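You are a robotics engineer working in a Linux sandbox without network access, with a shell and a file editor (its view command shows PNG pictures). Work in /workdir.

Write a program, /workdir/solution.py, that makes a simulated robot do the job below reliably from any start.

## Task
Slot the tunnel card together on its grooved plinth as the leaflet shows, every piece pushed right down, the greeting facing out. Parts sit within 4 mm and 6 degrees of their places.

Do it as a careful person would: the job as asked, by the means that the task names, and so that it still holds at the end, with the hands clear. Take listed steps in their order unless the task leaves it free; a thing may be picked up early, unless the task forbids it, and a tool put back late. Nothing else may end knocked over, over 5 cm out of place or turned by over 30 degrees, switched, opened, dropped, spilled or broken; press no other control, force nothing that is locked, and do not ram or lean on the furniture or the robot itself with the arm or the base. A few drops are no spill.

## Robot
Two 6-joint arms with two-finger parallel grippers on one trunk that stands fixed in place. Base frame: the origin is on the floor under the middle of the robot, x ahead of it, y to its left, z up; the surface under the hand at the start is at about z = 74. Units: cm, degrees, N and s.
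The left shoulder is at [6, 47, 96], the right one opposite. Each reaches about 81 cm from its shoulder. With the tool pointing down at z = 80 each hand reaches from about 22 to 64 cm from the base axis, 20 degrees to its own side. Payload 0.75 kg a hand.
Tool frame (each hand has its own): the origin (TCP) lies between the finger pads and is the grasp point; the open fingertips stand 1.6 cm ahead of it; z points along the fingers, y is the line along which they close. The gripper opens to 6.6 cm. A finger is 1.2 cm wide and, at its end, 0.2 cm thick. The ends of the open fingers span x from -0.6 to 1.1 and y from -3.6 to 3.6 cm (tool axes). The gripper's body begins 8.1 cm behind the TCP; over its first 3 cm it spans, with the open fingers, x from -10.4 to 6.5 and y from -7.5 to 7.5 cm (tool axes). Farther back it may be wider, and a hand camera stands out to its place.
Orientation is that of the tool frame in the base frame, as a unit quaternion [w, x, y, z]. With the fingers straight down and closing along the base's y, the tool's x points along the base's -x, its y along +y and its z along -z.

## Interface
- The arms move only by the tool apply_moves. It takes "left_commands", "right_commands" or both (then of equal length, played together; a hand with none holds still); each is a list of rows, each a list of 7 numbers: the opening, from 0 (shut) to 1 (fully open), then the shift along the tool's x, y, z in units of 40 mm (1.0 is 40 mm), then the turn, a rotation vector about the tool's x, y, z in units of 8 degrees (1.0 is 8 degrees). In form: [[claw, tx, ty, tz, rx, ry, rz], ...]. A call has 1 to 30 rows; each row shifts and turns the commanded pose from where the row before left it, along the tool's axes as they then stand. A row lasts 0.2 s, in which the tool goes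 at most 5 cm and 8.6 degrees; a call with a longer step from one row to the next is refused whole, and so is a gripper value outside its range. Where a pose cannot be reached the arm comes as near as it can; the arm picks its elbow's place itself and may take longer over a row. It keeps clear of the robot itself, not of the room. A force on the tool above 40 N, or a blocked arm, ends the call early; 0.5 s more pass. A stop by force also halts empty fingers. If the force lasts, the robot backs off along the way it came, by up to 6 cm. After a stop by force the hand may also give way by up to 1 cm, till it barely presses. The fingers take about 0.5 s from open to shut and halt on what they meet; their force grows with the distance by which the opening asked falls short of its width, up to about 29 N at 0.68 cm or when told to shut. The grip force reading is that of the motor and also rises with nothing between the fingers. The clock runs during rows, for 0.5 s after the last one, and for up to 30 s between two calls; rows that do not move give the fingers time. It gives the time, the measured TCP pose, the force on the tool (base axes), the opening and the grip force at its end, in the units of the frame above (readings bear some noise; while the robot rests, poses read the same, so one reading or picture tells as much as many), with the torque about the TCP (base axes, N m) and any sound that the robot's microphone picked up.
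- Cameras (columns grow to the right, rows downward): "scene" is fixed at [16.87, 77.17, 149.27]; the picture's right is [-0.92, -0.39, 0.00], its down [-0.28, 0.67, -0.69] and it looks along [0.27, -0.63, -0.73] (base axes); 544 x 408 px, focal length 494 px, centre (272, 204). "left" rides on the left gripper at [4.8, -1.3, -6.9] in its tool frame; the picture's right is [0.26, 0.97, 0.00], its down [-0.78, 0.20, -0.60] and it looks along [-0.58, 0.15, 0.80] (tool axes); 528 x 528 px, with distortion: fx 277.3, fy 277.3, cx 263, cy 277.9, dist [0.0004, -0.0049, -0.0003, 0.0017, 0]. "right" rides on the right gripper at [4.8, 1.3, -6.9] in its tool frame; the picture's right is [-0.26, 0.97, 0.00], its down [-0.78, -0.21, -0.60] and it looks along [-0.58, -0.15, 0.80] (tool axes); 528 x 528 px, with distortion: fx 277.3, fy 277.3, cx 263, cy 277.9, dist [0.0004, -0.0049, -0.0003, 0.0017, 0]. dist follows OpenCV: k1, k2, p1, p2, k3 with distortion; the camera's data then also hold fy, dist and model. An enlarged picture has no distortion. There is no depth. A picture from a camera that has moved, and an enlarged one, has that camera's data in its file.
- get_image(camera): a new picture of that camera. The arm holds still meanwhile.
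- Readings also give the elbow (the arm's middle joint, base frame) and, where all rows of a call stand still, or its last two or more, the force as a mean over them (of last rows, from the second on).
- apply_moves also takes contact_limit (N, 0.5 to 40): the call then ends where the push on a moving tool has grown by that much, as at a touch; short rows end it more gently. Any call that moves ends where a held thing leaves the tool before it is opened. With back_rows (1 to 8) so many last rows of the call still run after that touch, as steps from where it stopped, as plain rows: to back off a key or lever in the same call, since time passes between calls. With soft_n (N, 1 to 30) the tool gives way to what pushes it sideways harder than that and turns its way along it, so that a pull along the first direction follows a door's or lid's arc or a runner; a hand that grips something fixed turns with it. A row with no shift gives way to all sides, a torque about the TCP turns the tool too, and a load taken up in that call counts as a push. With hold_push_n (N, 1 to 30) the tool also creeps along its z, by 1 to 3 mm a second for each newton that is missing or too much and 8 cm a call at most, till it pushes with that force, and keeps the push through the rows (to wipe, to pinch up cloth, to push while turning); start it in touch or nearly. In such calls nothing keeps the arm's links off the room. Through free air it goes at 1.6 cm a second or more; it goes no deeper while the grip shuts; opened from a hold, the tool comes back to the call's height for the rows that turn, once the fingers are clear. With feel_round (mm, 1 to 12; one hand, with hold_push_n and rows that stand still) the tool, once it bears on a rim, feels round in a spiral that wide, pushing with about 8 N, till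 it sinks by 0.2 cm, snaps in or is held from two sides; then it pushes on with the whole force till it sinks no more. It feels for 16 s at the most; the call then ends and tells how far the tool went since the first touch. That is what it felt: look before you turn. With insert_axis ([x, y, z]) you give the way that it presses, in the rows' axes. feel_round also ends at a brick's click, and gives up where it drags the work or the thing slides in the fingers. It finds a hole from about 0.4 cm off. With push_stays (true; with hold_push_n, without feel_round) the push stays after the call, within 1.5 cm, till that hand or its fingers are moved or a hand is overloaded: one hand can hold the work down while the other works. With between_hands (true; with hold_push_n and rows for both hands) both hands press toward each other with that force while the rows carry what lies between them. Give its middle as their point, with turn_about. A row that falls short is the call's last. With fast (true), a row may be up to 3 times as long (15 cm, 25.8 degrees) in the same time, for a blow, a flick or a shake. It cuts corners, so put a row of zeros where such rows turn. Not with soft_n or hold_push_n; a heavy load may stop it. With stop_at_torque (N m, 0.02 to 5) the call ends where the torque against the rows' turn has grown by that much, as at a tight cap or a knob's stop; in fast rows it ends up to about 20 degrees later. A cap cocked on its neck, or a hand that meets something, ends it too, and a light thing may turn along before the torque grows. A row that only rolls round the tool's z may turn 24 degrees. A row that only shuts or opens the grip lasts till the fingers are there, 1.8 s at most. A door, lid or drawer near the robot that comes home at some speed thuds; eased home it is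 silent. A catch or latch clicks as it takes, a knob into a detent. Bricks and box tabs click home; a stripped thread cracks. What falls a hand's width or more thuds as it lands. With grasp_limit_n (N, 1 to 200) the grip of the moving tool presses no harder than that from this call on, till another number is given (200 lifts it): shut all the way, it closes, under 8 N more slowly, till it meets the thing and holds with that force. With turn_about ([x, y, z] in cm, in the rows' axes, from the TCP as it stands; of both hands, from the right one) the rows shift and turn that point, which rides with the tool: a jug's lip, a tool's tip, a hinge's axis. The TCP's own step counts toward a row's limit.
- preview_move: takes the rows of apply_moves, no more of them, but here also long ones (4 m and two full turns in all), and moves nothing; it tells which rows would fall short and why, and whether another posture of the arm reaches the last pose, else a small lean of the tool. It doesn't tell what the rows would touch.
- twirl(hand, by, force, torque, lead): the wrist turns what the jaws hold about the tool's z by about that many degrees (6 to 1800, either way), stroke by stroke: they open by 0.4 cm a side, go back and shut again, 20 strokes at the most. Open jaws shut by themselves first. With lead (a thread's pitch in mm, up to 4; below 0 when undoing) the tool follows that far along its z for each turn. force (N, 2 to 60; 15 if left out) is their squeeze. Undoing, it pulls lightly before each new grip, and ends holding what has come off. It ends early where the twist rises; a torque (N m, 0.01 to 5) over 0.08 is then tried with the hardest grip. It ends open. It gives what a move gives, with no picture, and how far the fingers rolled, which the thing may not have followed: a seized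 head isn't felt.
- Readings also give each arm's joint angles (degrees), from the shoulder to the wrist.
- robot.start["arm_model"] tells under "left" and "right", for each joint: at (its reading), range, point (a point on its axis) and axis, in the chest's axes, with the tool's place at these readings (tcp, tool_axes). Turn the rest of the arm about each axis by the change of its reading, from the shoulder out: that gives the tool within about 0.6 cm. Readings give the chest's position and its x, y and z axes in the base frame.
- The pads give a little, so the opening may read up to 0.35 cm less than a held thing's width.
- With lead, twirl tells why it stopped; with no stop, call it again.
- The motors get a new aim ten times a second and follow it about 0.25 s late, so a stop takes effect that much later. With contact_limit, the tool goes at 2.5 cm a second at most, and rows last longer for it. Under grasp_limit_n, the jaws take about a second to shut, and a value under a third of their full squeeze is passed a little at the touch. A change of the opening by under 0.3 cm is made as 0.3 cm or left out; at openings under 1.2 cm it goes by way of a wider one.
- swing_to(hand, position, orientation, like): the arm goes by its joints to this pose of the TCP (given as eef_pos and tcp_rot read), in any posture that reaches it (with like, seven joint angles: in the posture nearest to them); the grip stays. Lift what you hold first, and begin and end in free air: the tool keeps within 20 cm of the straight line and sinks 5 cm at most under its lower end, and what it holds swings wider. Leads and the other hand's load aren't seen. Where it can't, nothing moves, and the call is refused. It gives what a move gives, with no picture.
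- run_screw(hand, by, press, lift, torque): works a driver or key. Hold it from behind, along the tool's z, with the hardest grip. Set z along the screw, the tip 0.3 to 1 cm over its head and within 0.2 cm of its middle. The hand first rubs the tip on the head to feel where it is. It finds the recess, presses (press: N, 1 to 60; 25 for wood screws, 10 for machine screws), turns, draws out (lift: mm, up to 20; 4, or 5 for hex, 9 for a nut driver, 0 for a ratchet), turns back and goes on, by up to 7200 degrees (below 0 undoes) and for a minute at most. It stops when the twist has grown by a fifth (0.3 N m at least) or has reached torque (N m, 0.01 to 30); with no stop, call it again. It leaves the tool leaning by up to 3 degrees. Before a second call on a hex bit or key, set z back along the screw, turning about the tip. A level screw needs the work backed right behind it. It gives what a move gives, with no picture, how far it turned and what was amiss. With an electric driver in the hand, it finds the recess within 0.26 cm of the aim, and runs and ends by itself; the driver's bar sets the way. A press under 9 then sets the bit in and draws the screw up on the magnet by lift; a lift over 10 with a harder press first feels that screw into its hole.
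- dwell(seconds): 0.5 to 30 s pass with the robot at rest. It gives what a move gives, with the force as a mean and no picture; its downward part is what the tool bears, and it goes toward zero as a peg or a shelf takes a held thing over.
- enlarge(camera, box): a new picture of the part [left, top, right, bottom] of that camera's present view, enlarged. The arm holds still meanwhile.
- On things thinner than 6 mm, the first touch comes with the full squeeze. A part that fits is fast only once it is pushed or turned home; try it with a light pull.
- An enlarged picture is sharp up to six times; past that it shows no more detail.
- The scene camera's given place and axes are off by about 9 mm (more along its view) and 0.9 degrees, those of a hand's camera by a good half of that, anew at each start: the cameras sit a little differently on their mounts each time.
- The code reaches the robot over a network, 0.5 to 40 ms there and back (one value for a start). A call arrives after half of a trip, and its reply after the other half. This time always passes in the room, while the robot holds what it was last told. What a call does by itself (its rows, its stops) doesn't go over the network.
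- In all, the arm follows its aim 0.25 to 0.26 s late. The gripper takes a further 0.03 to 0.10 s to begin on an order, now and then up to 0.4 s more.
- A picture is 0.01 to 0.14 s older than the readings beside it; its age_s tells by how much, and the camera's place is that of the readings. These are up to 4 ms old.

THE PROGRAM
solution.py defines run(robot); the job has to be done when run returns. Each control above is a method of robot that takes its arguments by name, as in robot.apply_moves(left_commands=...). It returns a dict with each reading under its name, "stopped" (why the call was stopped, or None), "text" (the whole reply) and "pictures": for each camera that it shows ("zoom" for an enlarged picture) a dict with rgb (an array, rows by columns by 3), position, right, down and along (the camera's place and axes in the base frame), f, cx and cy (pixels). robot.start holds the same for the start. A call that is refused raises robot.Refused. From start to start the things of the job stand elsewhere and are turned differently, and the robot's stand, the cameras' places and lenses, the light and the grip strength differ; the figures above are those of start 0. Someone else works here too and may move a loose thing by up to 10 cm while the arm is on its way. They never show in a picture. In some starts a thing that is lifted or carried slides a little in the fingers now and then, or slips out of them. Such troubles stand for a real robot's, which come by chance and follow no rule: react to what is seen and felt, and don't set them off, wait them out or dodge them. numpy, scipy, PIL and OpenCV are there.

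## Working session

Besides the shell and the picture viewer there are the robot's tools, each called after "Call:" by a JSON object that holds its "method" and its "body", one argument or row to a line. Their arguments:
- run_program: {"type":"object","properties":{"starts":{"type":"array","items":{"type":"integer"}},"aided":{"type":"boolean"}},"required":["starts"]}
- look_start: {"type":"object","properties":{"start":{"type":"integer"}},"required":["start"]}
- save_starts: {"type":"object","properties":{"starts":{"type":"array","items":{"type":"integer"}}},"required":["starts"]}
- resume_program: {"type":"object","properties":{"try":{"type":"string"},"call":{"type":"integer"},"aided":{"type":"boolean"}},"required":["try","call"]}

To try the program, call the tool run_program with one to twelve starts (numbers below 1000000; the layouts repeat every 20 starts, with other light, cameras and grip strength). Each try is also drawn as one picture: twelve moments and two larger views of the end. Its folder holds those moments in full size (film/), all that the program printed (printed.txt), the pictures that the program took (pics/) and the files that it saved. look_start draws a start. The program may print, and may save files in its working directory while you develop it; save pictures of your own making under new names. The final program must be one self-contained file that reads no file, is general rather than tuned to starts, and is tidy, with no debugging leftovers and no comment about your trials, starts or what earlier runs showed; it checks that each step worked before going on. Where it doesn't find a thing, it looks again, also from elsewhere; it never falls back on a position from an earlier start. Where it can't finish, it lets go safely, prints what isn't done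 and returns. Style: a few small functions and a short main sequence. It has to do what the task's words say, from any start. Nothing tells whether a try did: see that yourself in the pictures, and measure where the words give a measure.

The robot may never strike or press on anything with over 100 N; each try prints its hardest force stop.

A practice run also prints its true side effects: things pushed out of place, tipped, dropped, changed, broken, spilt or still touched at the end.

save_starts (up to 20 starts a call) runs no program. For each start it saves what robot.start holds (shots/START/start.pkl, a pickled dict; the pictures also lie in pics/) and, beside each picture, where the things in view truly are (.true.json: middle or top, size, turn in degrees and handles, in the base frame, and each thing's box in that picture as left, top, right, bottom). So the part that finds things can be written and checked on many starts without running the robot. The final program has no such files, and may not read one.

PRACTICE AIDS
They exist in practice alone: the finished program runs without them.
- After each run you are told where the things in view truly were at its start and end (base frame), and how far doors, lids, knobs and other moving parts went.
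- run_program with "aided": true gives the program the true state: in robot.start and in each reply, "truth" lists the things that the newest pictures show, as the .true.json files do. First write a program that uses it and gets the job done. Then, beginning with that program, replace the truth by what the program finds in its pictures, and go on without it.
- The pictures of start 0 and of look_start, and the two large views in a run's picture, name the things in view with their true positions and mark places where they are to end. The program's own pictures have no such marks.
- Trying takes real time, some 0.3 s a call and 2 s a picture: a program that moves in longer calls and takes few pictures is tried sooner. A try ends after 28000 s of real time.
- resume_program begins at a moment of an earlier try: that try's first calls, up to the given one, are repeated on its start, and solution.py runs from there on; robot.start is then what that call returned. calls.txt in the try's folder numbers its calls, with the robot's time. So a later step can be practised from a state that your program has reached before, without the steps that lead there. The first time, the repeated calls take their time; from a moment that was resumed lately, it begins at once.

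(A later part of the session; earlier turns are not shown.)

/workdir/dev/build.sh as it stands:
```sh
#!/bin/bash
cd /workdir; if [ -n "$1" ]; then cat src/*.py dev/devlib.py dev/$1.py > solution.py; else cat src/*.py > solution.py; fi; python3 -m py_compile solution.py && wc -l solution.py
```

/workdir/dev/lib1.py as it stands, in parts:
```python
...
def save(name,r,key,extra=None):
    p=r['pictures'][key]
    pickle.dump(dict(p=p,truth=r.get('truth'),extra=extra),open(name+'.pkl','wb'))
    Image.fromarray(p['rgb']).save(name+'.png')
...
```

Call:
{"method": "run_program", "body": {
  "starts": [165,166,167,168,169,170,171,172,173,174,175,176]
}}

```text
start 165: the program ran to its end; ended at 1474 s after 714 calls; force stops 0; side effects: none; picture: runs/103_start165/film.png
truly, at the start (base frame, cm): grooved plinth middle [36.1, 3.3, 76.3], turned 101.0 degrees; yellow back panel middle [51.7, 36.2, 80.7], turned -90.0 degrees; purple frame middle [41.9, -27.4, 80.7], turned -90.0 degrees; green frame middle [32.4, 36.2, 80.7], turned -90.0 degrees; pink frame middle [51.4, -27.4, 80.7], turned -90.0 degrees; white frame middle [41.9, 36.2, 80.7], turned -90.0 degrees; slotted strip middle [46.7, 21.2, 76.8], turned -90.0 degrees; slotted strip middle [37.2, 21.2, 76.8], turned -90.0 degrees; orange card butterfly middle [32.7, -24.6, 78.1], turned -90.0 degrees; blue card butterfly middle [32.7, -12.6, 78.1], turned -90.0 degrees; greeting plaque middle [44.7, -12.4, 76.9], turned -90.0 degrees; grey project board middle [41.7, 4.4, 75.1], turned -90.0 degrees; tunnel card leaflet middle [70.5, -2.9, 87.3], turned -83.0 degrees
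truly, at the end (base frame, cm): grooved plinth middle [35.9, 1.0, 76.3], turned -93.0 degrees; yellow back panel middle [41.6, 0.7, 81.9], turned -92.0 degrees; purple frame middle [39.6, 0.8, 81.9], turned -92.0 degrees; green frame middle [37.6, 0.9, 81.9], turned -92.0 degrees; pink frame middle [35.7, 1.0, 81.9], turned -93.0 degrees; white frame middle [33.7, 1.0, 81.9], turned -93.0 degrees; slotted strip middle [37.4, -4.3, 87.3], turned 178.0 degrees; slotted strip middle [37.9, 6.0, 87.3], turned 178.0 degrees; orange card butterfly middle [31.9, 6.5, 79.3], turned -93.0 degrees; blue card butterfly middle [31.5, -4.0, 79.3], turned -92.0 degrees; greeting plaque middle [29.7, 1.4, 78.1], turned -92.0 degrees

start 166: the program ran to its end; ended at 1223 s after 616 calls; force stops 0; side effects: none; picture: runs/103_start166/film.png
truly, at the start (base frame, cm): grooved plinth middle [38.4, 9.2, 76.3], turned -90.0 degrees; yellow back panel middle [47.6, 40.9, 80.7], turned -90.0 degrees; purple frame middle [37.4, -22.6, 80.7], turned -90.0 degrees; green frame middle [28.4, 41.1, 80.7], turned -90.0 degrees; pink frame middle [46.8, -22.6, 80.7], turned -90.0 degrees; white frame middle [37.8, 41.0, 80.7], turned -90.0 degrees; slotted strip middle [42.5, 26.0, 76.8], turned -90.0 degrees; slotted strip middle [33.0, 26.1, 76.8], turned -90.0 degrees; orange card butterfly middle [28.2, -19.7, 78.1], turned -90.0 degrees; blue card butterfly middle [28.3, -7.7, 78.1], turned -90.0 degrees; greeting plaque middle [40.3, -7.6, 76.9], turned -90.0 degrees; grey project board middle [37.4, 9.2, 75.1], turned -90.0 degrees; tunnel card leaflet middle [63.8, 7.3, 87.3], turned -93.0 degrees
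truly, at the end (base frame, cm): grooved plinth middle [35.6, 6.5, 76.3], turned -90.0 degrees; yellow back panel middle [41.4, 6.5, 81.9], turned -90.0 degrees; purple frame middle [39.4, 6.5, 81.9], turned -90.0 degrees; green frame middle [37.4, 6.5, 81.9], turned -90.0 degrees; pink frame middle [35.4, 6.5, 81.9], turned -90.0 degrees; white frame middle [33.4, 6.5, 81.9], turned -90.0 degrees; slotted strip middle [37.4, 1.3, 87.3], turned -180.0 degrees; slotted strip middle [37.4, 11.7, 87.3], turned -180.0 degrees; orange card butterfly middle [31.4, 11.9, 79.3], turned -90.0 degrees; blue card butterfly middle [31.4, 1.2, 79.3], turned -90.0 degrees; greeting plaque middle [29.3, 6.4, 78.1], turned -90.0 degrees

start 167: the program ran to its end; ended at 1487 s after 686 calls; force stops 0; side effects: none; picture: runs/103_start167/film.png
truly, at the start (base frame, cm): grooved plinth middle [40.5, 17.9, 76.3], turned 170.0 degrees; yellow back panel middle [51.4, 51.0, 80.7], turned -91.0 degrees; purple frame middle [40.9, -12.5, 80.7], turned -91.0 degrees; green frame middle [32.1, 51.2, 80.7], turned -91.0 degrees; pink frame middle [50.4, -12.6, 80.7], turned -91.0 degrees; white frame middle [41.6, 51.1, 80.7], turned -91.0 degrees; slotted strip middle [46.2, 36.1, 76.8], turned -91.0 degrees; slotted strip middle [36.7, 36.2, 76.8], turned -91.0 degrees; orange card butterfly middle [31.8, -9.6, 78.1], turned -91.0 degrees; blue card butterfly middle [31.9, 2.4, 78.1], turned -91.0 degrees; greeting plaque middle [43.9, 2.5, 76.9], turned -91.0 degrees; grey project board middle [41.1, 19.3, 75.1], turned -91.0 degrees; tunnel card leaflet middle [72.5, 14.6, 87.3], turned -97.0 degrees
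truly, at the end (base frame, cm): grooved plinth middle [34.6, 15.6, 76.3], turned -90.0 degrees; yellow back panel middle [40.2, 15.7, 81.9], turned -90.0 degrees; purple frame middle [38.2, 15.7, 81.9], turned -90.0 degrees; green frame middle [36.2, 15.7, 81.9], turned -90.0 degrees; pink frame middle [34.2, 15.7, 81.9], turned -90.0 degrees; white frame middle [32.2, 15.7, 81.9], turned -90.0 degrees; slotted strip middle [36.0, 20.8, 87.3], turned 0.0 degrees; slotted strip middle [36.0, 10.5, 87.3], turned 180.0 degrees; orange card butterfly middle [30.4, 20.9, 79.3], turned -90.0 degrees; blue card butterfly middle [30.4, 10.4, 79.3], turned -90.0 degrees; greeting plaque middle [28.4, 15.5, 78.1], turned -90.0 degrees; grey project board middle [41.0, 19.3, 75.1], turned -90.0 degrees
Setback: the plinth is not where it was.

start 168: the program ran to its end; ended at 1117 s after 497 calls; force stops 1, the hardest at 40 N; side effects: none; picture: runs/103_start168/film.png
truly, at the start (base frame, cm): grooved plinth middle [40.8, 12.1, 76.3], turned -173.0 degrees; yellow back panel middle [46.8, 45.1, 80.7], turned -90.0 degrees; purple frame middle [36.9, -18.5, 80.7], turned -90.0 degrees; green frame middle [27.5, 45.1, 80.7], turned -90.0 degrees; pink frame middle [46.4, -18.5, 80.7], turned -90.0 degrees; white frame middle [37.0, 45.1, 80.7], turned -90.0 degrees; slotted strip middle [41.8, 30.1, 76.8], turned -90.0 degrees; slotted strip middle [32.3, 30.1, 76.8], turned -90.0 degrees; orange card butterfly middle [27.7, -15.7, 78.1], turned -90.0 degrees; blue card butterfly middle [27.7, -3.7, 78.1], turned -90.0 degrees; greeting plaque middle [39.7, -3.5, 76.9], turned -90.0 degrees; grey project board middle [36.8, 13.3, 75.1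], turned -90.0 degrees; tunnel card leaflet middle [64.3, 13.5, 87.3], turned -85.0 degrees
truly, at the end (base frame, cm): grooved plinth middle [31.7, 11.2, 76.3], turned -90.0 degrees; yellow back panel middle [37.5, 11.1, 81.9], turned -90.0 degrees; purple frame middle [35.7, 11.2, 81.9], turned -90.0 degrees; green frame middle [33.7, 11.1, 81.9], turned -90.0 degrees; pink frame middle [31.7, 11.2, 81.9], turned -90.0 degrees; white frame middle [29.6, 11.2, 81.9], turned -90.0 degrees; slotted strip middle [32.2, 37.3, 76.0], turned 0.0 degrees; slotted strip middle [32.2, 30.1, 76.8], turned -90.0 degrees; orange card butterfly middle [27.7, -15.7, 78.1], turned -90.0 degrees; blue card butterfly middle [27.7, -3.7, 78.1], turned -90.0 degrees; greeting plaque middle [39.7, -3.5, 76.9], turned -90.0 degrees; grey project board middle [36.7, 13.3, 75.1], turned -90.0 degrees
Setback: the left arm was held up: stopped in row 1 (left hand): the force on the tool passed its limit at 40 N (the readings are from after the stop); the commanded pose is now the measured one.
Setback: the left strip is not in its holder.
Setback: the left strip is not in its holder.
Setback: the left strip is not in its holder.
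Setback: the fingers missed the left strip.
Setback: the left strip is not in its holder.
Not done: left strip, right strip, orange butterfly, blue butterfly, greeting plaque

start 169: the program ran to its end; ended at 1287 s after 619 calls; force stops 0; side effects: none; picture: runs/103_start169/film.png
truly, at the start (base frame, cm): grooved plinth middle [38.0, 2.9, 76.3], turned -90.0 degrees; yellow back panel middle [47.0, 34.8, 80.7], turned -90.0 degrees; purple frame middle [37.3, -28.9, 80.7], turned -90.0 degrees; green frame middle [27.7, 34.7, 80.7], turned -90.0 degrees; pink frame middle [46.8, -28.8, 80.7], turned -90.0 degrees; white frame middle [37.2, 34.7, 80.7], turned -90.0 degrees; slotted strip middle [42.0, 19.7, 76.8], turned -90.0 degrees; slotted strip middle [32.5, 19.7, 76.8], turned -90.0 degrees; orange card butterfly middle [28.1, -26.1, 78.1], turned -90.0 degrees; blue card butterfly middle [28.0, -14.1, 78.1], turned -90.0 degrees; greeting plaque middle [40.0, -13.9, 76.9], turned -90.0 degrees; grey project board middle [37.0, 2.9, 75.1], turned -90.0 degrees; tunnel card leaflet middle [65.1, 3.2, 87.3], turned -85.0 degrees
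truly, at the end (base frame, cm): grooved plinth middle [34.6, 0.7, 76.3], turned -89.0 degrees; yellow back panel middle [40.5, 0.9, 81.9], turned -89.0 degrees; purple frame middle [38.4, 0.8, 81.9], turned -89.0 degrees; green frame middle [36.4, 0.8, 81.9], turned -89.0 degrees; pink frame middle [34.4, 0.7, 81.9], turned -89.0 degrees; white frame middle [32.4, 0.7, 81.9], turned -89.0 degrees; slotted strip middle [36.5, -4.4, 87.3], turned -179.0 degrees; slotted strip middle [36.4, 5.9, 87.3], turned 1.0 degrees; orange card butterfly middle [30.4, 6.0, 79.3], turned -88.0 degrees; blue card butterfly middle [30.5, -4.6, 79.3], turned -89.0 degrees; greeting plaque middle [28.5, 0.6, 78.1], turned -89.0 degrees

start 170: the program ran to its end; ended at 1463 s after 689 calls; force stops 0; side effects: none; picture: runs/103_start170/film.png
truly, at the start (base frame, cm): grooved plinth middle [45.2, 19.2, 76.3], turned -10.0 degrees; yellow back panel middle [51.5, 50.9, 80.7], turned -91.0 degrees; purple frame middle [40.1, -12.4, 80.7], turned -91.0 degrees; green frame middle [32.3, 51.4, 80.7], turned -91.0 degrees; pink frame middle [49.6, -12.7, 80.7], turned -91.0 degrees; white frame middle [41.7, 51.2, 80.7], turned -91.0 degrees; slotted strip middle [46.2, 36.0, 76.8], turned -91.0 degrees; slotted strip middle [36.7, 36.3, 76.8], turned -91.0 degrees; orange card butterfly middle [31.0, -9.4, 78.1], turned -91.0 degrees; blue card butterfly middle [31.3, 2.6, 78.1], turned -91.0 degrees; greeting plaque middle [43.3, 2.5, 76.9], turned -91.0 degrees; grey project board middle [40.7, 19.4, 75.1], turned -91.0 degrees
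truly, at the end (base frame, cm): grooved plinth middle [34.2, 16.3, 76.3], turned -89.0 degrees; yellow back panel middle [40.1, 16.5, 81.9], turned -89.0 degrees; purple frame middle [38.1, 16.5, 81.9], turned -89.0 degrees; green frame middle [36.1, 16.4, 81.9], turned -89.0 degrees; pink frame middle [34.1, 16.4, 81.9], turned -89.0 degrees; white frame middle [32.1, 16.3, 81.9], turned -89.0 degrees; slotted strip middle [35.9, 21.6, 87.3], turned 1.0 degrees; slotted strip middle [36.2, 11.2, 87.3], turned 1.0 degrees; orange card butterfly middle [29.9, 21.6, 79.3], turned -89.0 degrees; blue card butterfly middle [30.2, 10.9, 79.3], turned -88.0 degrees; greeting plaque middle [28.0, 16.2, 78.1], turned -88.0 degrees; grey project board middle [40.6, 19.4, 75.1], turned -91.0 degrees
Setback: the blue butterfly is not right down in its place.

start 171: the program ran to its end; ended at 1251 s after 618 calls; force stops 0; side effects: none; picture: runs/103_start171/film.png
truly, at the start (base frame, cm): grooved plinth middle [44.9, 13.4, 76.3], turned -9.0 degrees; yellow back panel middle [57.7, 45.1, 80.7], turned -91.0 degrees; purple frame middle [47.4, -18.4, 80.7], turned -91.0 degrees; green frame middle [38.4, 45.2, 80.7], turned -91.0 degrees; pink frame middle [56.8, -18.5, 80.7], turned -91.0 degrees; white frame middle [47.9, 45.2, 80.7], turned -91.0 degrees; slotted strip middle [52.6, 30.1, 76.8], turned -91.0 degrees; slotted strip middle [43.1, 30.2, 76.8], turned -91.0 degrees; orange card butterfly middle [38.2, -15.5, 78.1], turned -91.0 degrees; blue card butterfly middle [38.3, -3.5, 78.1], turned -91.0 degrees; greeting plaque middle [50.3, -3.5, 76.9], turned -91.0 degrees; grey project board middle [47.4, 13.4, 75.1],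 turned -91.0 degrees; tunnel card leaflet middle [77.1, 8.7, 87.3], turned -81.0 degrees
truly, at the end (base frame, cm): grooved plinth middle [41.6, 10.1, 76.3], turned -90.0 degrees; yellow back panel middle [47.4, 10.2, 81.9], turned -90.0 degrees; purple frame middle [45.4, 10.2, 81.9], turned -90.0 degrees; green frame middle [43.4, 10.2, 81.9], turned -90.0 degrees; pink frame middle [41.4, 10.2, 81.9], turned -90.0 degrees; white frame middle [39.4, 10.2, 81.9], turned -90.0 degrees; slotted strip middle [43.4, 15.4, 87.3], turned 0.0 degrees; slotted strip middle [43.4, 5.0, 87.3], turned 180.0 degrees; orange card butterfly middle [37.4, 15.5, 79.3], turned -90.0 degrees; blue card butterfly middle [37.4, 4.8, 79.3], turned -90.0 degrees; greeting plaque middle [35.4, 10.2, 78.1], turned -90.0 degrees

start 172: the program ran to its end; ended at 1622 s after 778 calls; force stops 0; side effects: none; picture: runs/103_start172/film.png
truly, at the start (base frame, cm): grooved plinth middle [39.9, 9.6, 76.3], turned 27.0 degrees; yellow back panel middle [47.2, 41.1, 80.7], turned -91.0 degrees; purple frame middle [36.1, -22.3, 80.7], turned -91.0 degrees; green frame middle [27.9, 41.5, 80.7], turned -91.0 degrees; pink frame middle [45.5, -22.5, 80.7], turned -91.0 degrees; white frame middle [37.3, 41.3, 80.7], turned -91.0 degrees; slotted strip middle [41.8, 26.2, 76.8], turned -91.0 degrees; slotted strip middle [32.3, 26.4, 76.8], turned -91.0 degrees; orange card butterfly middle [26.9, -19.3, 78.1], turned -91.0 degrees; blue card butterfly middle [27.1, -7.3, 78.1], turned -91.0 degrees; greeting plaque middle [39.1, -7.4, 76.9], turned -91.0 degrees; grey project board middle [36.5, 9.5, 75.1], turned -91.0 degrees; tunnel card leaflet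 middle [64.4, 7.8, 87.3], turned -95.0 degrees
truly, at the end (base frame, cm): grooved plinth middle [35.0, 5.6, 76.3], turned -90.0 degrees; yellow back panel middle [40.8, 5.7, 81.9], turned -90.0 degrees; purple frame middle [38.8, 5.7, 81.9], turned -90.0 degrees; green frame middle [36.8, 5.7, 81.9], turned -90.0 degrees; pink frame middle [34.8, 5.7, 81.9], turned -90.0 degrees; white frame middle [32.8, 5.7, 81.9], turned -90.0 degrees; slotted strip middle [36.8, 10.8, 87.3], turned -180.0 degrees; slotted strip middle [36.8, 0.5, 87.3], turned -180.0 degrees; orange card butterfly middle [30.8, 11.0, 79.3], turned -90.0 degrees; blue card butterfly middle [30.8, 0.3, 79.3], turned -90.0 degrees; greeting plaque middle [28.8, 5.6, 78.1], turned -90.0 degrees; grey project board middle [36.4, 9.5, 75.1], turned -91.0 degrees
Setback: the greeting plaque does not find its groove.

start 173: the program ran to its end; ended at 1521 s after 711 calls; force stops 0; side effects: none; picture: runs/103_start173/film.png
truly, at the start (base frame, cm): grooved plinth middle [45.7, 2.8, 76.3], turned 161.0 degrees; yellow back panel middle [58.0, 35.3, 80.7], turned -90.0 degrees; purple frame middle [48.2, -28.3, 80.7], turned -90.0 degrees; green frame middle [38.7, 35.3, 80.7], turned -90.0 degrees; pink frame middle [57.7, -28.3, 80.7], turned -90.0 degrees; white frame middle [48.2, 35.3, 80.7], turned -90.0 degrees; slotted strip middle [53.0, 20.3, 76.8], turned -90.0 degrees; slotted strip middle [43.5, 20.3, 76.8], turned -90.0 degrees; orange card butterfly middle [39.0, -25.5, 78.1], turned -90.0 degrees; blue card butterfly middle [39.0, -13.5, 78.1], turned -90.0 degrees; greeting plaque middle [51.0, -13.3, 76.9], turned -90.0 degrees; grey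 project board middle [48.0, 3.5, 75.1], turned -90.0 degrees; tunnel card leaflet middle [76.8, -4.4, 87.3], turned -94.0 degrees
truly, at the end (base frame, cm): grooved plinth middle [43.0, 0.5, 76.3], turned -94.0 degrees; yellow back panel middle [48.8, 0.1, 81.9], turned -94.0 degrees; purple frame middle [46.8, 0.3, 81.9], turned -94.0 degrees; green frame middle [44.8, 0.4, 81.9], turned -94.0 degrees; pink frame middle [42.8, 0.6, 81.9], turned -94.0 degrees; white frame middle [40.8, 0.7, 81.9], turned -94.0 degrees; slotted strip middle [44.4, -4.8, 87.3], turned -5.0 degrees; slotted strip middle [45.2, 5.6, 87.3], turned 176.0 degrees; orange card butterfly middle [39.2, 6.1, 79.3], turned -94.0 degrees; blue card butterfly middle [38.4, -4.5, 79.3], turned -94.0 degrees; greeting plaque middle [36.8, 1.0, 78.1], turned -94.0 degrees
Setback: the left strip does not go down.

start 174: the program ran to its end; ended at 1250 s after 610 calls; force stops 0; side effects: none; picture: runs/103_start174/film.png
truly, at the start (base frame, cm): grooved plinth middle [38.0, -1.0, 76.3], turned -90.0 degrees; yellow back panel middle [47.1, 30.7, 80.7], turned -90.0 degrees; purple frame middle [37.2, -32.8, 80.7], turned -90.0 degrees; green frame middle [27.8, 30.8, 80.7], turned -90.0 degrees; pink frame middle [46.6, -32.9, 80.7], turned -90.0 degrees; white frame middle [37.3, 30.8, 80.7], turned -90.0 degrees; slotted strip middle [42.1, 15.7, 76.8], turned -90.0 degrees; slotted strip middle [32.6, 15.8, 76.8], turned -90.0 degrees; orange card butterfly middle [27.9, -30.0, 78.1], turned -90.0 degrees; blue card butterfly middle [28.0, -18.0, 78.1], turned -90.0 degrees; greeting plaque middle [40.0, -17.9, 76.9], turned -90.0 degrees; grey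 project board middle [37.0, -1.0, 75.1], turned -90.0 degrees; tunnel card leaflet middle [67.1, -4.8, 87.3], turned -98.0 degrees
truly, at the end (base frame, cm): grooved plinth middle [34.5, 0.1, 76.3], turned -87.0 degrees; yellow back panel middle [40.3, 0.4, 81.9], turned -87.0 degrees; purple frame middle [38.3, 0.3, 81.9], turned -87.0 degrees; green frame middle [36.3, 0.2, 81.9], turned -87.0 degrees; pink frame middle [34.4, 0.0, 81.9], turned -87.0 degrees; white frame middle [32.3, -0.1, 81.9], turned -87.0 degrees; slotted strip middle [36.1, 5.3, 87.3], turned 4.0 degrees; slotted strip middle [36.6, -5.0, 87.3], turned 4.0 degrees; orange card butterfly middle [30.0, 5.2, 79.3], turned -87.0 degrees; blue card butterfly middle [30.6, -5.4, 79.3], turned -87.0 degrees; greeting plaque middle [28.3, -0.2, 78.1], turned -87.0 degrees

start 175: the program ran to its end; ended at 1452 s after 677 calls; force stops 0; side effects: none; picture: runs/103_start175/film.png
truly, at the start (base frame, cm): grooved plinth middle [38.4, 13.3, 76.3], turned 160.0 degrees; yellow back panel middle [53.0, 45.3, 80.7], turned -90.0 degrees; purple frame middle [43.2, -18.3, 80.7], turned -90.0 degrees; green frame middle [33.7, 45.3, 80.7], turned -90.0 degrees; pink frame middle [52.7, -18.3, 80.7], turned -90.0 degrees; white frame middle [43.2, 45.3, 80.7], turned -90.0 degrees; slotted strip middle [48.0, 30.3, 76.8], turned -90.0 degrees; slotted strip middle [38.5, 30.3, 76.8], turned -90.0 degrees; orange card butterfly middle [34.0, -15.5, 78.1], turned -90.0 degrees; blue card butterfly middle [34.0, -3.5, 78.1], turned -90.0 degrees; greeting plaque middle [46.0, -3.3, 76.9], turned -90.0 degrees; grey project board middle [43.0, 13.5, 75.1], turned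 -90.0 degrees
truly, at the end (base frame, cm): grooved plinth middle [36.1, 10.3, 76.3], turned -91.0 degrees; yellow back panel middle [41.9, 10.1, 81.9], turned -91.0 degrees; purple frame middle [39.9, 10.1, 81.9], turned -91.0 degrees; green frame middle [37.9, 10.2, 81.9], turned -91.0 degrees; pink frame middle [35.9, 10.2, 81.9], turned -91.0 degrees; white frame middle [33.9, 10.3, 81.9], turned -91.0 degrees; slotted strip middle [38.0, 15.4, 87.3], turned 179.0 degrees; slotted strip middle [37.8, 5.0, 87.3], turned -1.0 degrees; orange card butterfly middle [32.0, 15.7, 79.3], turned -92.0 degrees; blue card butterfly middle [31.8, 5.2, 79.3], turned -91.0 degrees; greeting plaque middle [29.9, 10.5, 78.1], turned -91.0 degrees; grey project board middle [42.9, 13.5, 75.1], turned -90.0 degrees

start 176: the program ran to its end; ended at 1125 s after 571 calls; force stops 0; side effects: none; picture: runs/103_start176/film.png
truly, at the start (base frame, cm): grooved plinth middle [41.1, -0.1, 76.3], turned -80.0 degrees; yellow back panel middle [53.0, 30.3, 80.7], turned -90.0 degrees; purple frame middle [43.2, -33.3, 80.7], turned -90.0 degrees; green frame middle [33.7, 30.3, 80.7], turned -90.0 degrees; pink frame middle [52.7, -33.3, 80.7], turned -90.0 degrees; white frame middle [43.2, 30.3, 80.7], turned -90.0 degrees; slotted strip middle [48.0, 15.3, 76.8], turned -90.0 degrees; slotted strip middle [38.5, 15.3, 76.8], turned -90.0 degrees; orange card butterfly middle [34.0, -30.5, 78.1], turned -90.0 degrees; blue card butterfly middle [34.0, -18.5, 78.1], turned -90.0 degrees; greeting plaque middle [46.0, -18.3, 76.9], turned -90.0 degrees; grey project board middle [43.0, -1.5, 75.1], turned -90.0 degrees; tunnel card leaflet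 middle [69.6, -5.7, 87.3], turned -90.0 degrees
truly, at the end (base frame, cm): grooved plinth middle [37.7, -0.3, 76.3], turned -92.0 degrees; yellow back panel middle [43.5, -0.5, 81.9], turned -92.0 degrees; purple frame middle [41.5, -0.4, 81.9], turned -92.0 degrees; green frame middle [39.5, -0.4, 81.9], turned -92.0 degrees; pink frame middle [37.5, -0.3, 81.9], turned -92.0 degrees; white frame middle [35.6, -0.2, 81.9], turned -92.0 degrees; slotted strip middle [39.8, 4.8, 87.3], turned 178.0 degrees; slotted strip middle [39.3, -5.5, 87.3], turned -2.0 degrees; orange card butterfly middle [33.8, 5.2, 79.3], turned -92.0 degrees; blue card butterfly middle [33.2, -5.4, 79.3], turned -92.0 degrees; greeting plaque middle [31.6, -0.1, 78.1], turned -92.0 degrees
```

View /workdir/runs/103_start168/film.png

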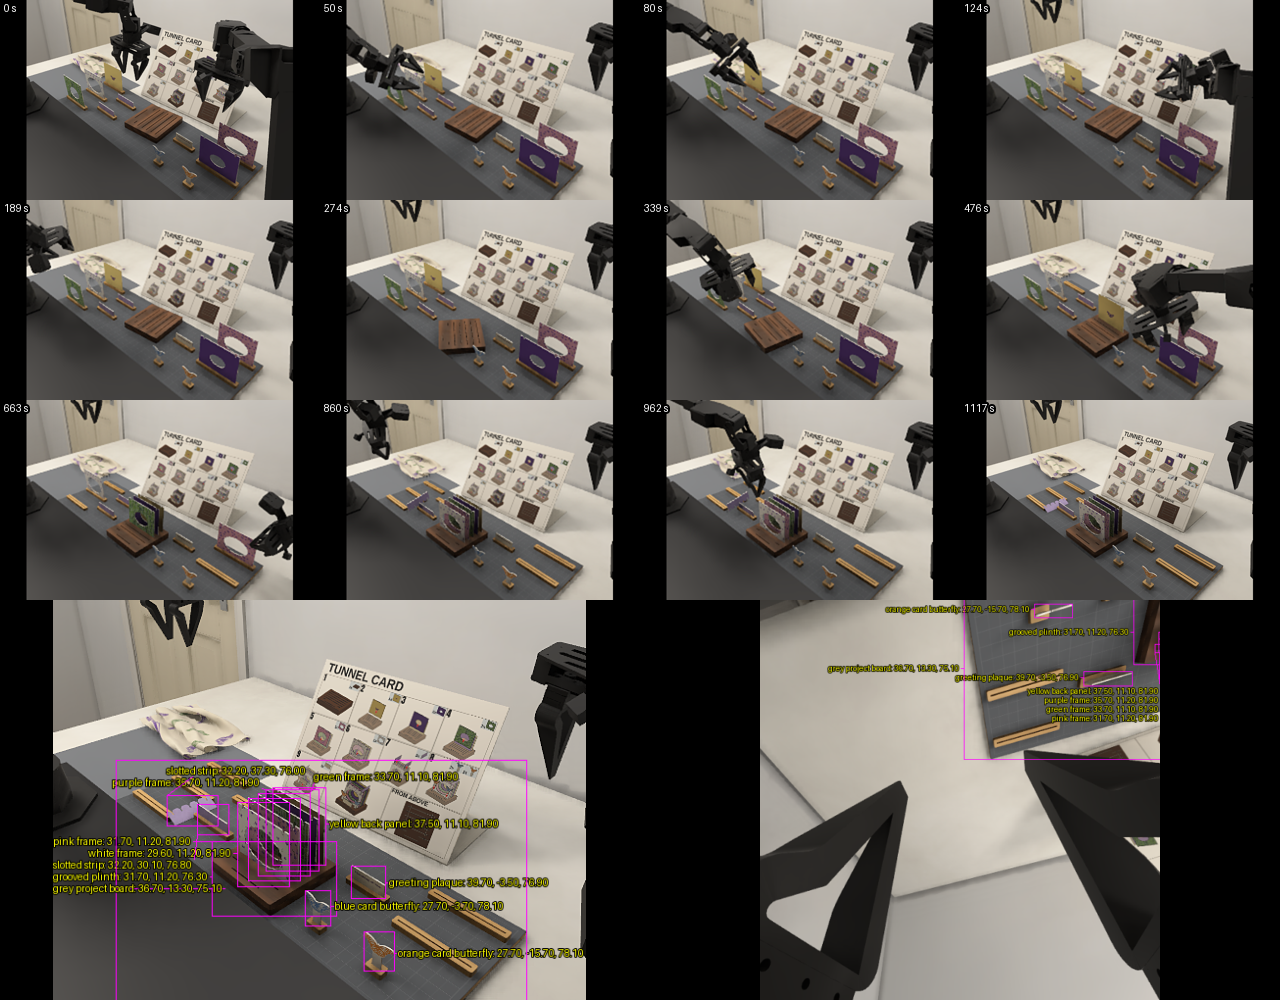

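```bash
cd /workdir; grep -n swing runs/103_start168/calls.txt; n=$(grep swing runs/103_start168/calls.txt | head -1 | cut -d' ' -f1); sed -n "$((n-28)),$((n+8))p" runs/103_start168/calls.txt; ls runs/103_start168/pics | wc -l; ls runs/103_start168/pics | tail -130 | grep png | tr '\n' ' '
```

```text
407:407 843.4 s swing_to
379 795.3 s apply_moves
380 796.2 s apply_moves
381 797.1 s apply_moves
382 798.2 s apply_moves
383 800.0 s apply_moves
384 801.3 s apply_moves
385 802.4 s apply_moves
386 803.5 s apply_moves
387 804.4 s apply_moves
388 804.4 s enlarge
389 804.5 s enlarge
390 806.3 s apply_moves
391 807.9 s apply_moves
392 809.5 s apply_moves
393 809.5 s enlarge
394 816.5 s apply_moves
395 823.4 s apply_moves
396 823.4 s enlarge
397 830.1 s apply_moves
398 831.2 s apply_moves
399 832.7 s apply_moves
400 834.2 s apply_moves
401 835.8 s apply_moves
402 837.3 s apply_moves
403 838.8 s apply_moves
404 840.3 s apply_moves
405 841.8 s apply_moves
406 842.6 s apply_moves
407 843.4 s swing_to
408 845.1 s apply_moves
409 852.1 s apply_moves
410 856.2 s apply_moves
411 856.2 s enlarge
412 859.8 s apply_moves
413 859.8 s enlarge
414 863.4 s apply_moves
415 868.8 s apply_moves
248
225_zoom.png 236_zoom.png 239_zoom.png 240_zoom.png 243_zoom.png 244_zoom.png 270_zoom.png 271_zoom.png 275_zoom.png 280_zoom.png 291_zoom.png 296_zoom.png 297_zoom.png 300_zoom.png 301_zoom.png 322_zoom.png 323_zoom.png 328_zoom.png 332_zoom.png 345_zoom.png 349_zoom.png 350_zoom.png 353_zoom.png 354_zoom.png 382_zoom.png 383_zoom.png 387_zoom.png 393_zoom.png 403_zoom.png 408_zoom.png 409_zoom.png 412_zoom.png 413_zoom.png 435_zoom.png 436_zoom.png 440_zoom.png 444_zoom.png 459_zoom.png 462_zoom.png 465_zoom.png 468_zoom.png 470_zoom.png 472_zoom.png 476_zoom.png 480_zoom.png 483_zoom.png 486_zoom.png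 488_zoom.png 490_zoom.png 495_zoom.png 497_zoom.png 500_zoom.png 503_zoom.png 505_zoom.png 507_zoom.png 511_zoom.png 514_zoom.png 517_zoom.png 520_zoom.png 535_zoom.png 537_zoom.png 540_zoom.png 543_zoom.png 545_zoom.png 548_zoom.png 
```

```bash
cd /workdir; ls runs/103_start168/film; python3 - <<'EOF'
from PIL import Image
d='/workdir/runs/103_start168/pics/'
names=['444_zoom','459_zoom','462_zoom','465_zoom']
ims=[Image.open(d+n+'.png').convert('RGB').resize((600,600)) for n in names]
W=Image.new('RGB',(1200,1200))
for k,i in enumerate(ims): W.paste(i,(600*(k%2),600*(k//2)))
W.save('/workdir/dev/v168.png')
EOF
cat runs/103_start168/pics/444_zoom.json
```

```text
00_0s.png
01_50s.png
02_80s.png
03_124s.png
04_189s.png
05_274s.png
06_339s.png
07_476s.png
08_663s.png
09_860s.png
10_962s.png
11_1117s.png
{"position": [29.53, 34.98, 94.08], "right": [-0.7817, -0.3021, -0.5455], "down": [-0.3029, 0.9486, -0.0914], "along": [0.5451, 0.0938, -0.8331], "f": 723.3, "cx": 259.6, "cy": 493.8, "age_s": 0.046}
```

View /workdir/dev/v168.png

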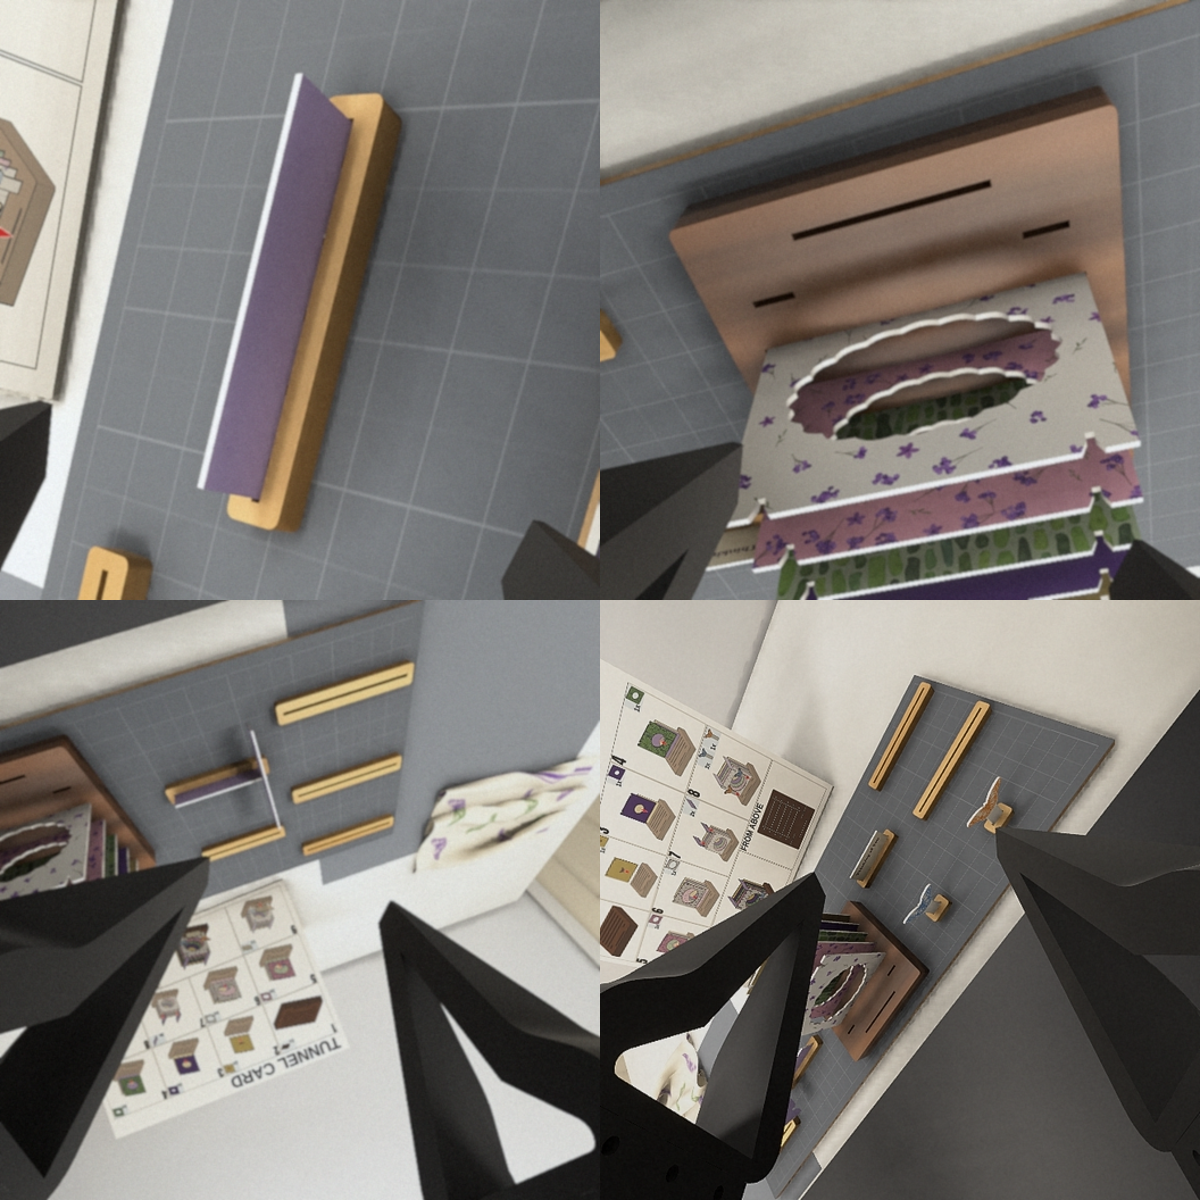

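```bash
cd /workdir; cat > dev/peek.py <<'EOF'
def run(robot):
    s=robot.start
    for k in ('left_eef_pos','left_tcp_rot','left_wrist_force','left_width','left_joint angles'): print(k,s[k])
    r=robot.get_image(camera='left'); Image.fromarray(np.uint8(r['pictures']['left']['rgb'])).save('a.png')
    print([(t['name'][:8],t['centre'],t.get('tilt')) for t in r['truth'] if 'strip' in t['name']])
    r=robot.enlarge(camera='left',box=[160,200,380,420]); Image.fromarray(np.uint8(r['pictures']['zoom']['rgb'])).save('b.png')
    r=robot.get_image(camera='scene'); Image.fromarray(np.uint8(r['pictures']['scene']['rgb'])).save('c.png')
EOF
dev/build.sh peek
```

```text
1749 solution.py
```

Call:
{"method": "resume_program", "body": {
  "try": "103_start168",
  "call": 405,
  "aided": true
}}

```text
start 168: the program ran to its end; ended at 842 s after 3 calls; force stops 0; side effects: none; picture: runs/104_start168/film.png
truly, at the start (base frame, cm): grooved plinth middle [40.8, 12.1, 76.3], turned -173.0 degrees; yellow back panel middle [46.8, 45.1, 80.7], turned -90.0 degrees; purple frame middle [36.9, -18.5, 80.7], turned -90.0 degrees; green frame middle [27.5, 45.1, 80.7], turned -90.0 degrees; pink frame middle [46.4, -18.5, 80.7], turned -90.0 degrees; white frame middle [37.0, 45.1, 80.7], turned -90.0 degrees; slotted strip middle [41.8, 30.1, 76.8], turned -90.0 degrees; slotted strip middle [32.3, 30.1, 76.8], turned -90.0 degrees; orange card butterfly middle [27.7, -15.7, 78.1], turned -90.0 degrees; blue card butterfly middle [27.7, -3.7, 78.1], turned -90.0 degrees; greeting plaque middle [39.7, -3.5, 76.9], turned -90.0 degrees; grey project board middle [36.8, 13.3, 75.1], turned -90.0 degrees; tunnel card leaflet middle [64.3, 13.5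, 87.3], turned -85.0 degrees
truly, at the end (base frame, cm): grooved plinth middle [31.7, 11.1, 76.3], turned -90.0 degrees; yellow back panel middle [37.5, 11.1, 81.9], turned -90.0 degrees; purple frame middle [35.7, 11.2, 81.9], turned -90.0 degrees; green frame middle [33.7, 11.1, 81.9], turned -90.0 degrees; pink frame middle [31.7, 11.2, 81.9], turned -90.0 degrees; white frame middle [29.6, 11.2, 81.9], turned -90.0 degrees; slotted strip middle [41.7, 30.1, 76.8], turned -90.0 degrees; slotted strip middle [32.2, 30.1, 76.8], turned -90.0 degrees; orange card butterfly middle [27.7, -15.7, 78.1], turned -90.0 degrees; blue card butterfly middle [27.7, -3.7, 78.1], turned -90.0 degrees; greeting plaque middle [39.7, -3.5, 76.9], turned -90.0 degrees; grey project board middle [36.7, 13.3, 75.1], turned -90.0 degrees; tunnel card leaflet middle [64.3, 13.5, 87.3], turned -85.0 degrees
left_eef_pos [41.91, 29.96, 78.98]
left_tcp_rot [0.056, 0.687, 0.72, -0.079]
left_wrist_force [-7.6, 3.0, 2.8]
left_width 1.57
left_joint angles [19.9, 25.6, 0.0, 111.4, 16.3, 42.0, -79.5]
[('slotted ', [41.7, 30.1, 76.8], 0), ('slotted ', [32.2, 30.1, 76.8], 0)]
```

```bash
cd /workdir; python3 - <<'EOF'
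from PIL import Image
d='/workdir/runs/104_start168/'
ims=[Image.open(d+n+'.png').convert('RGB') for n in 'abc']
W=Image.new('RGB',(1600,530))
for k,i in enumerate(ims): W.paste(i,(530*k,0))
W.save('/workdir/dev/v168b.png')
EOF
ls -a runs/103_start168 runs/104_start168; cat runs/104_start168/calls.txt | tail -8
```

```text
runs/103_start168:
.
..
calls.txt
film
film.png
pics
printed.txt
solution.py

runs/104_start168:
.
..
a.png
b.png
c.png
calls.txt
film
film.png
pics
printed.txt
solution.py
401 835.8 s apply_moves
402 837.3 s apply_moves
403 838.8 s apply_moves
404 840.3 s apply_moves
405 841.8 s apply_moves
406 841.8 s get_image
407 842.1 s enlarge
408 842.4 s get_image
```

View /workdir/dev/v168b.png

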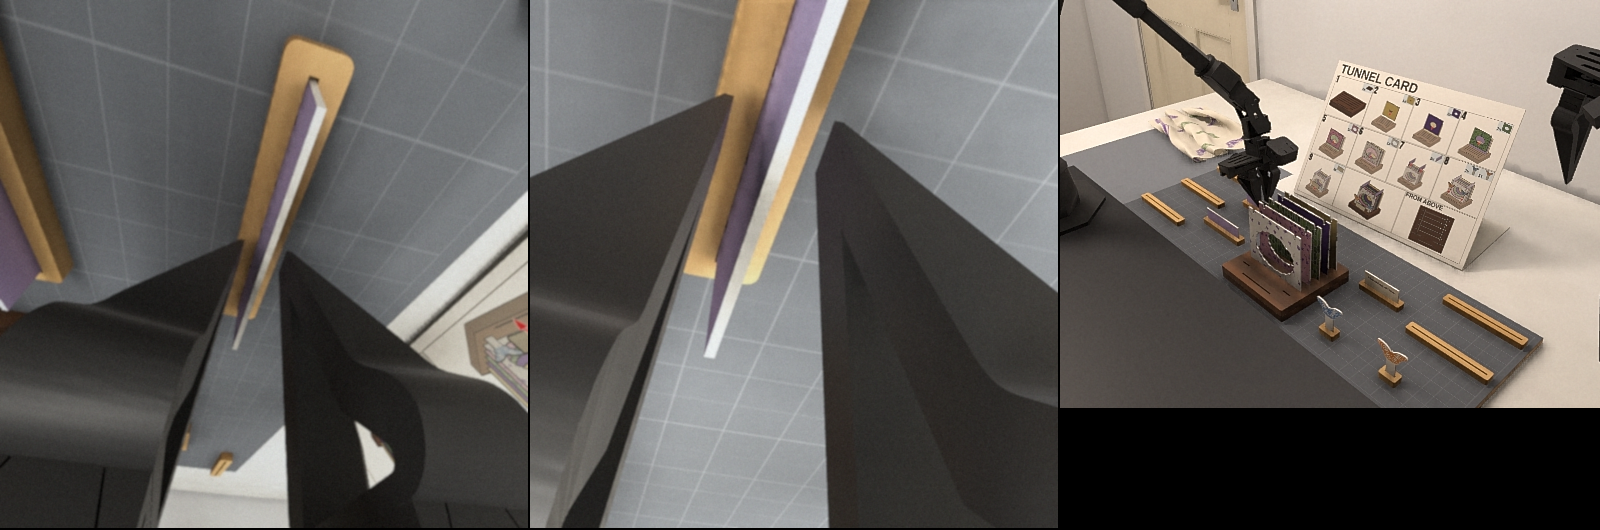

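```bash
cd /workdir; cat > dev/peek.py <<'EOF'
def run(robot):
    s=robot.start
    print(s['text'][:1500])
    r=robot.enlarge(camera='left',box=[160,200,380,420]); Image.fromarray(np.uint8(r['pictures']['zoom']['rgb'])).save('b.png')
    print([(t['name'][:8],t['centre'],t.get('tilt')) for t in r['truth'] if 'strip' in t['name']])
EOF
dev/build.sh peek; cat runs/077_start105/printed.txt | cut -c1-300
```

```text
1747 solution.py
Setback: the right arm was held up: stopped in row 4 (right hand): the force on the tool passed its limit at 40 N (the readings are from after the stop); the commanded pose is now the measured one.
```

Call:
{"method": "resume_program", "body": {
  "try": "103_start168",
  "call": 406,
  "aided": true
}}

```text
start 168: the program ran to its end; ended at 843 s after 1 calls; force stops 1, the hardest at 40 N; side effects: comb is still touched; picture: runs/105_start168/film.png
truly, at the start (base frame, cm): grooved plinth middle [40.8, 12.1, 76.3], turned -173.0 degrees; yellow back panel middle [46.8, 45.1, 80.7], turned -90.0 degrees; purple frame middle [36.9, -18.5, 80.7], turned -90.0 degrees; green frame middle [27.5, 45.1, 80.7], turned -90.0 degrees; pink frame middle [46.4, -18.5, 80.7], turned -90.0 degrees; white frame middle [37.0, 45.1, 80.7], turned -90.0 degrees; slotted strip middle [41.8, 30.1, 76.8], turned -90.0 degrees; slotted strip middle [32.3, 30.1, 76.8], turned -90.0 degrees; orange card butterfly middle [27.7, -15.7, 78.1], turned -90.0 degrees; blue card butterfly middle [27.7, -3.7, 78.1], turned -90.0 degrees; greeting plaque middle [39.7, -3.5, 76.9], turned -90.0 degrees; grey project board middle [36.8, 13.3, 75.1], turned -90.0 degrees; tunnel card leaflet middle [64.3, 13.5, 87.3], turned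 -85.0 degrees
truly, at the end (base frame, cm): grooved plinth middle [31.7, 11.1, 76.3], turned -90.0 degrees; yellow back panel middle [37.5, 11.1, 81.9], turned -90.0 degrees; purple frame middle [35.7, 11.2, 81.9], turned -90.0 degrees; green frame middle [33.7, 11.1, 81.9], turned -90.0 degrees; pink frame middle [31.7, 11.2, 81.9], turned -90.0 degrees; white frame middle [29.6, 11.2, 81.9], turned -90.0 degrees; slotted strip middle [41.8, 30.0, 76.8], turned -90.0 degrees; slotted strip middle [32.2, 30.1, 76.8], turned -90.0 degrees; orange card butterfly middle [27.7, -15.7, 78.1], turned -90.0 degrees; blue card butterfly middle [27.7, -3.7, 78.1], turned -90.0 degrees; greeting plaque middle [39.7, -3.5, 76.9], turned -90.0 degrees; grey project board middle [36.7, 13.3, 75.1], turned -90.0 degrees; tunnel card leaflet middle [64.3, 13.5, 87.3], turned -85.0 degrees
time: 842.6
left_eef_pos: [41.89, 29.84, 78.95]
left_tcp_rot: [0.057, 0.687, 0.72, -0.08]
left_wrist_force: [0.0, -0.9, 0.3]
left_moment: [-0.11, -0.11, 0.0]
left_width: 0.13
left_finger_force: 33.1
left_joint angles: [20.0, 25.6, 0.0, 111.3, 16.6, 42.0, -79.6]
left_elbow: [23.2, 40.71, 120.51]
right_eef_pos: [32.22, -34.55, 112.03]
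right_tcp_rot: [0.042, 0.001, 0.999, 0.028]
right_wrist_force: [0.6, 0.0, 0.4]
right_moment: [-0.04, 0.01, -0.02]
right_width: 6.03
right_finger_force: 0.1
right_joint angles: [24.8, -15.8, 0.0, 95.4, 0.9, 94.7, 25.0]
right_elbow: [3.79, -48.0, 126.5]
left joints allow a turn about the tool's z of: [90.0, -250.0]
chest position: [-0.01, 0.01, 96.01]
chest axes: [[1.0, 0.0, 0.0001], [0.0, 1.0, 0.0], [-0.0001, 0.0, 1.0]]
stops so far: 1, the hardest at 40 N
stopped in row 1 (left hand): the force on the tool passed its limit at 40 N (the readings are from after the stop); the commanded pose is now the measured one
[('slotted ', [41.8, 30.0, 76.8], 0), ('slotted ', [32.2, 30.1, 76.8], 0)]
```

```bash
cd /workdir; cat > dev/peek.py <<'EOF'
def run(robot):
    for k in range(4):
        r=robot.apply_moves(left_commands=[[0,0,0,0,0,0,0]]); print('shut',r['stopped'],r['left_width'],r['left_wrist_force'],r['time'])
        r=robot.apply_moves(left_commands=[[1.6/6.6,0,0,0,0,0,0]]); print('open',r['stopped'],r['left_width'],r['left_eef_pos'])
    for k in range(4):
        d=0.02*(-1)**k
        r=robot.apply_moves(left_commands=[[0,d,d,0,0,0,0],[0,0,0,0,0,0,0]]); print('shut moving',r['stopped'],r['left_width'],r['left_wrist_force'])
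        r=robot.apply_moves(left_commands=[[1.6/6.6,0,0,0,0,0,0]]); print('open',r['stopped'],r['left_width'],r['left_eef_pos'])
EOF
dev/build.sh peek
```

```text
1750 solution.py
```

Call:
{"method": "resume_program", "body": {
  "try": "103_start168",
  "call": 405
}}

```text
start 168: the program ran to its end; ended at 856 s after 16 calls; force stops 1, the hardest at 40 N; side effects: none; picture: runs/106_start168/film.png
truly, at the start (base frame, cm): grooved plinth middle [40.8, 12.1, 76.3], turned -173.0 degrees; yellow back panel middle [46.8, 45.1, 80.7], turned -90.0 degrees; purple frame middle [36.9, -18.5, 80.7], turned -90.0 degrees; green frame middle [27.5, 45.1, 80.7], turned -90.0 degrees; pink frame middle [46.4, -18.5, 80.7], turned -90.0 degrees; white frame middle [37.0, 45.1, 80.7], turned -90.0 degrees; slotted strip middle [41.8, 30.1, 76.8], turned -90.0 degrees; slotted strip middle [32.3, 30.1, 76.8], turned -90.0 degrees; orange card butterfly middle [27.7, -15.7, 78.1], turned -90.0 degrees; blue card butterfly middle [27.7, -3.7, 78.1], turned -90.0 degrees; greeting plaque middle [39.7, -3.5, 76.9], turned -90.0 degrees; grey project board middle [36.8, 13.3, 75.1], turned -90.0 degrees; tunnel card leaflet middle [64.3, 13.5, 87.3], turned -85.0 degrees
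truly, at the end (base frame, cm): grooved plinth middle [31.7, 11.1, 76.3], turned -90.0 degrees; yellow back panel middle [37.5, 11.1, 81.9], turned -90.0 degrees; purple frame middle [35.7, 11.2, 81.9], turned -90.0 degrees; green frame middle [33.7, 11.1, 81.9], turned -90.0 degrees; pink frame middle [31.7, 11.2, 81.9], turned -90.0 degrees; white frame middle [29.6, 11.2, 81.9], turned -90.0 degrees; slotted strip middle [41.8, 30.0, 76.8], turned -90.0 degrees; slotted strip middle [32.2, 30.1, 76.8], turned -90.0 degrees; orange card butterfly middle [27.7, -15.7, 78.1], turned -90.0 degrees; blue card butterfly middle [27.7, -3.7, 78.1], turned -90.0 degrees; greeting plaque middle [39.7, -3.5, 76.9], turned -90.0 degrees; grey project board middle [36.7, 13.3, 75.1], turned -90.0 degrees; tunnel card leaflet middle [64.3, 13.5, 87.3], turned -85.0 degrees
shut stopped in row 1 (left hand): the force on the tool passed its limit at 40 N (the readings are from after the stop); the commanded pose is now the measured one 0.13 [-0.6, -0.6, 1.0] 842.6
open None 1.64 [41.87, 29.86, 78.96]
shut None 0.13 [-0.6, -0.3, -0.4] 844.7
open None 1.64 [41.87, 29.86, 78.95]
shut None 0.13 [-0.5, -0.7, -0.6] 846.5
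open None 1.64 [41.87, 29.86, 78.95]
shut None 0.13 [0.0, -0.1, 0.8] 848.1
open None 1.64 [41.87, 29.86, 78.95]
shut moving None 0.13 [-1.7, -0.5, -0.3]
open None 1.64 [41.87, 29.87, 78.95]
shut moving None 0.13 [-0.7, -0.4, 0.9]
open None 1.64 [41.87, 29.88, 78.95]
shut moving None 0.13 [-1.5, -0.5, -0.5]
open None 1.64 [41.88, 29.89, 78.95]
shut moving None 0.13 [-0.1, -1.3, 0.3]
open None 1.64 [41.87, 29.9, 78.95]
```

```bash
cd /workdir; cat > dev/peek.py <<'EOF'
def run(robot):
    for k,lim in enumerate((60,60,30,200)):
        t=robot.apply_moves(left_commands=[[1.6/6.6,0,0,0,0,0,0]])['time'] if k else robot.start['time']
        r=robot.apply_moves(left_commands=[[0,0,0,0,0,0,0]],grasp_limit_n=lim); print('shut',lim,r['stopped'],r['left_width'],r['left_finger_force'],r['left_wrist_force'],r['time']-t)
EOF
dev/build.sh peek
```

```text
1746 solution.py
```

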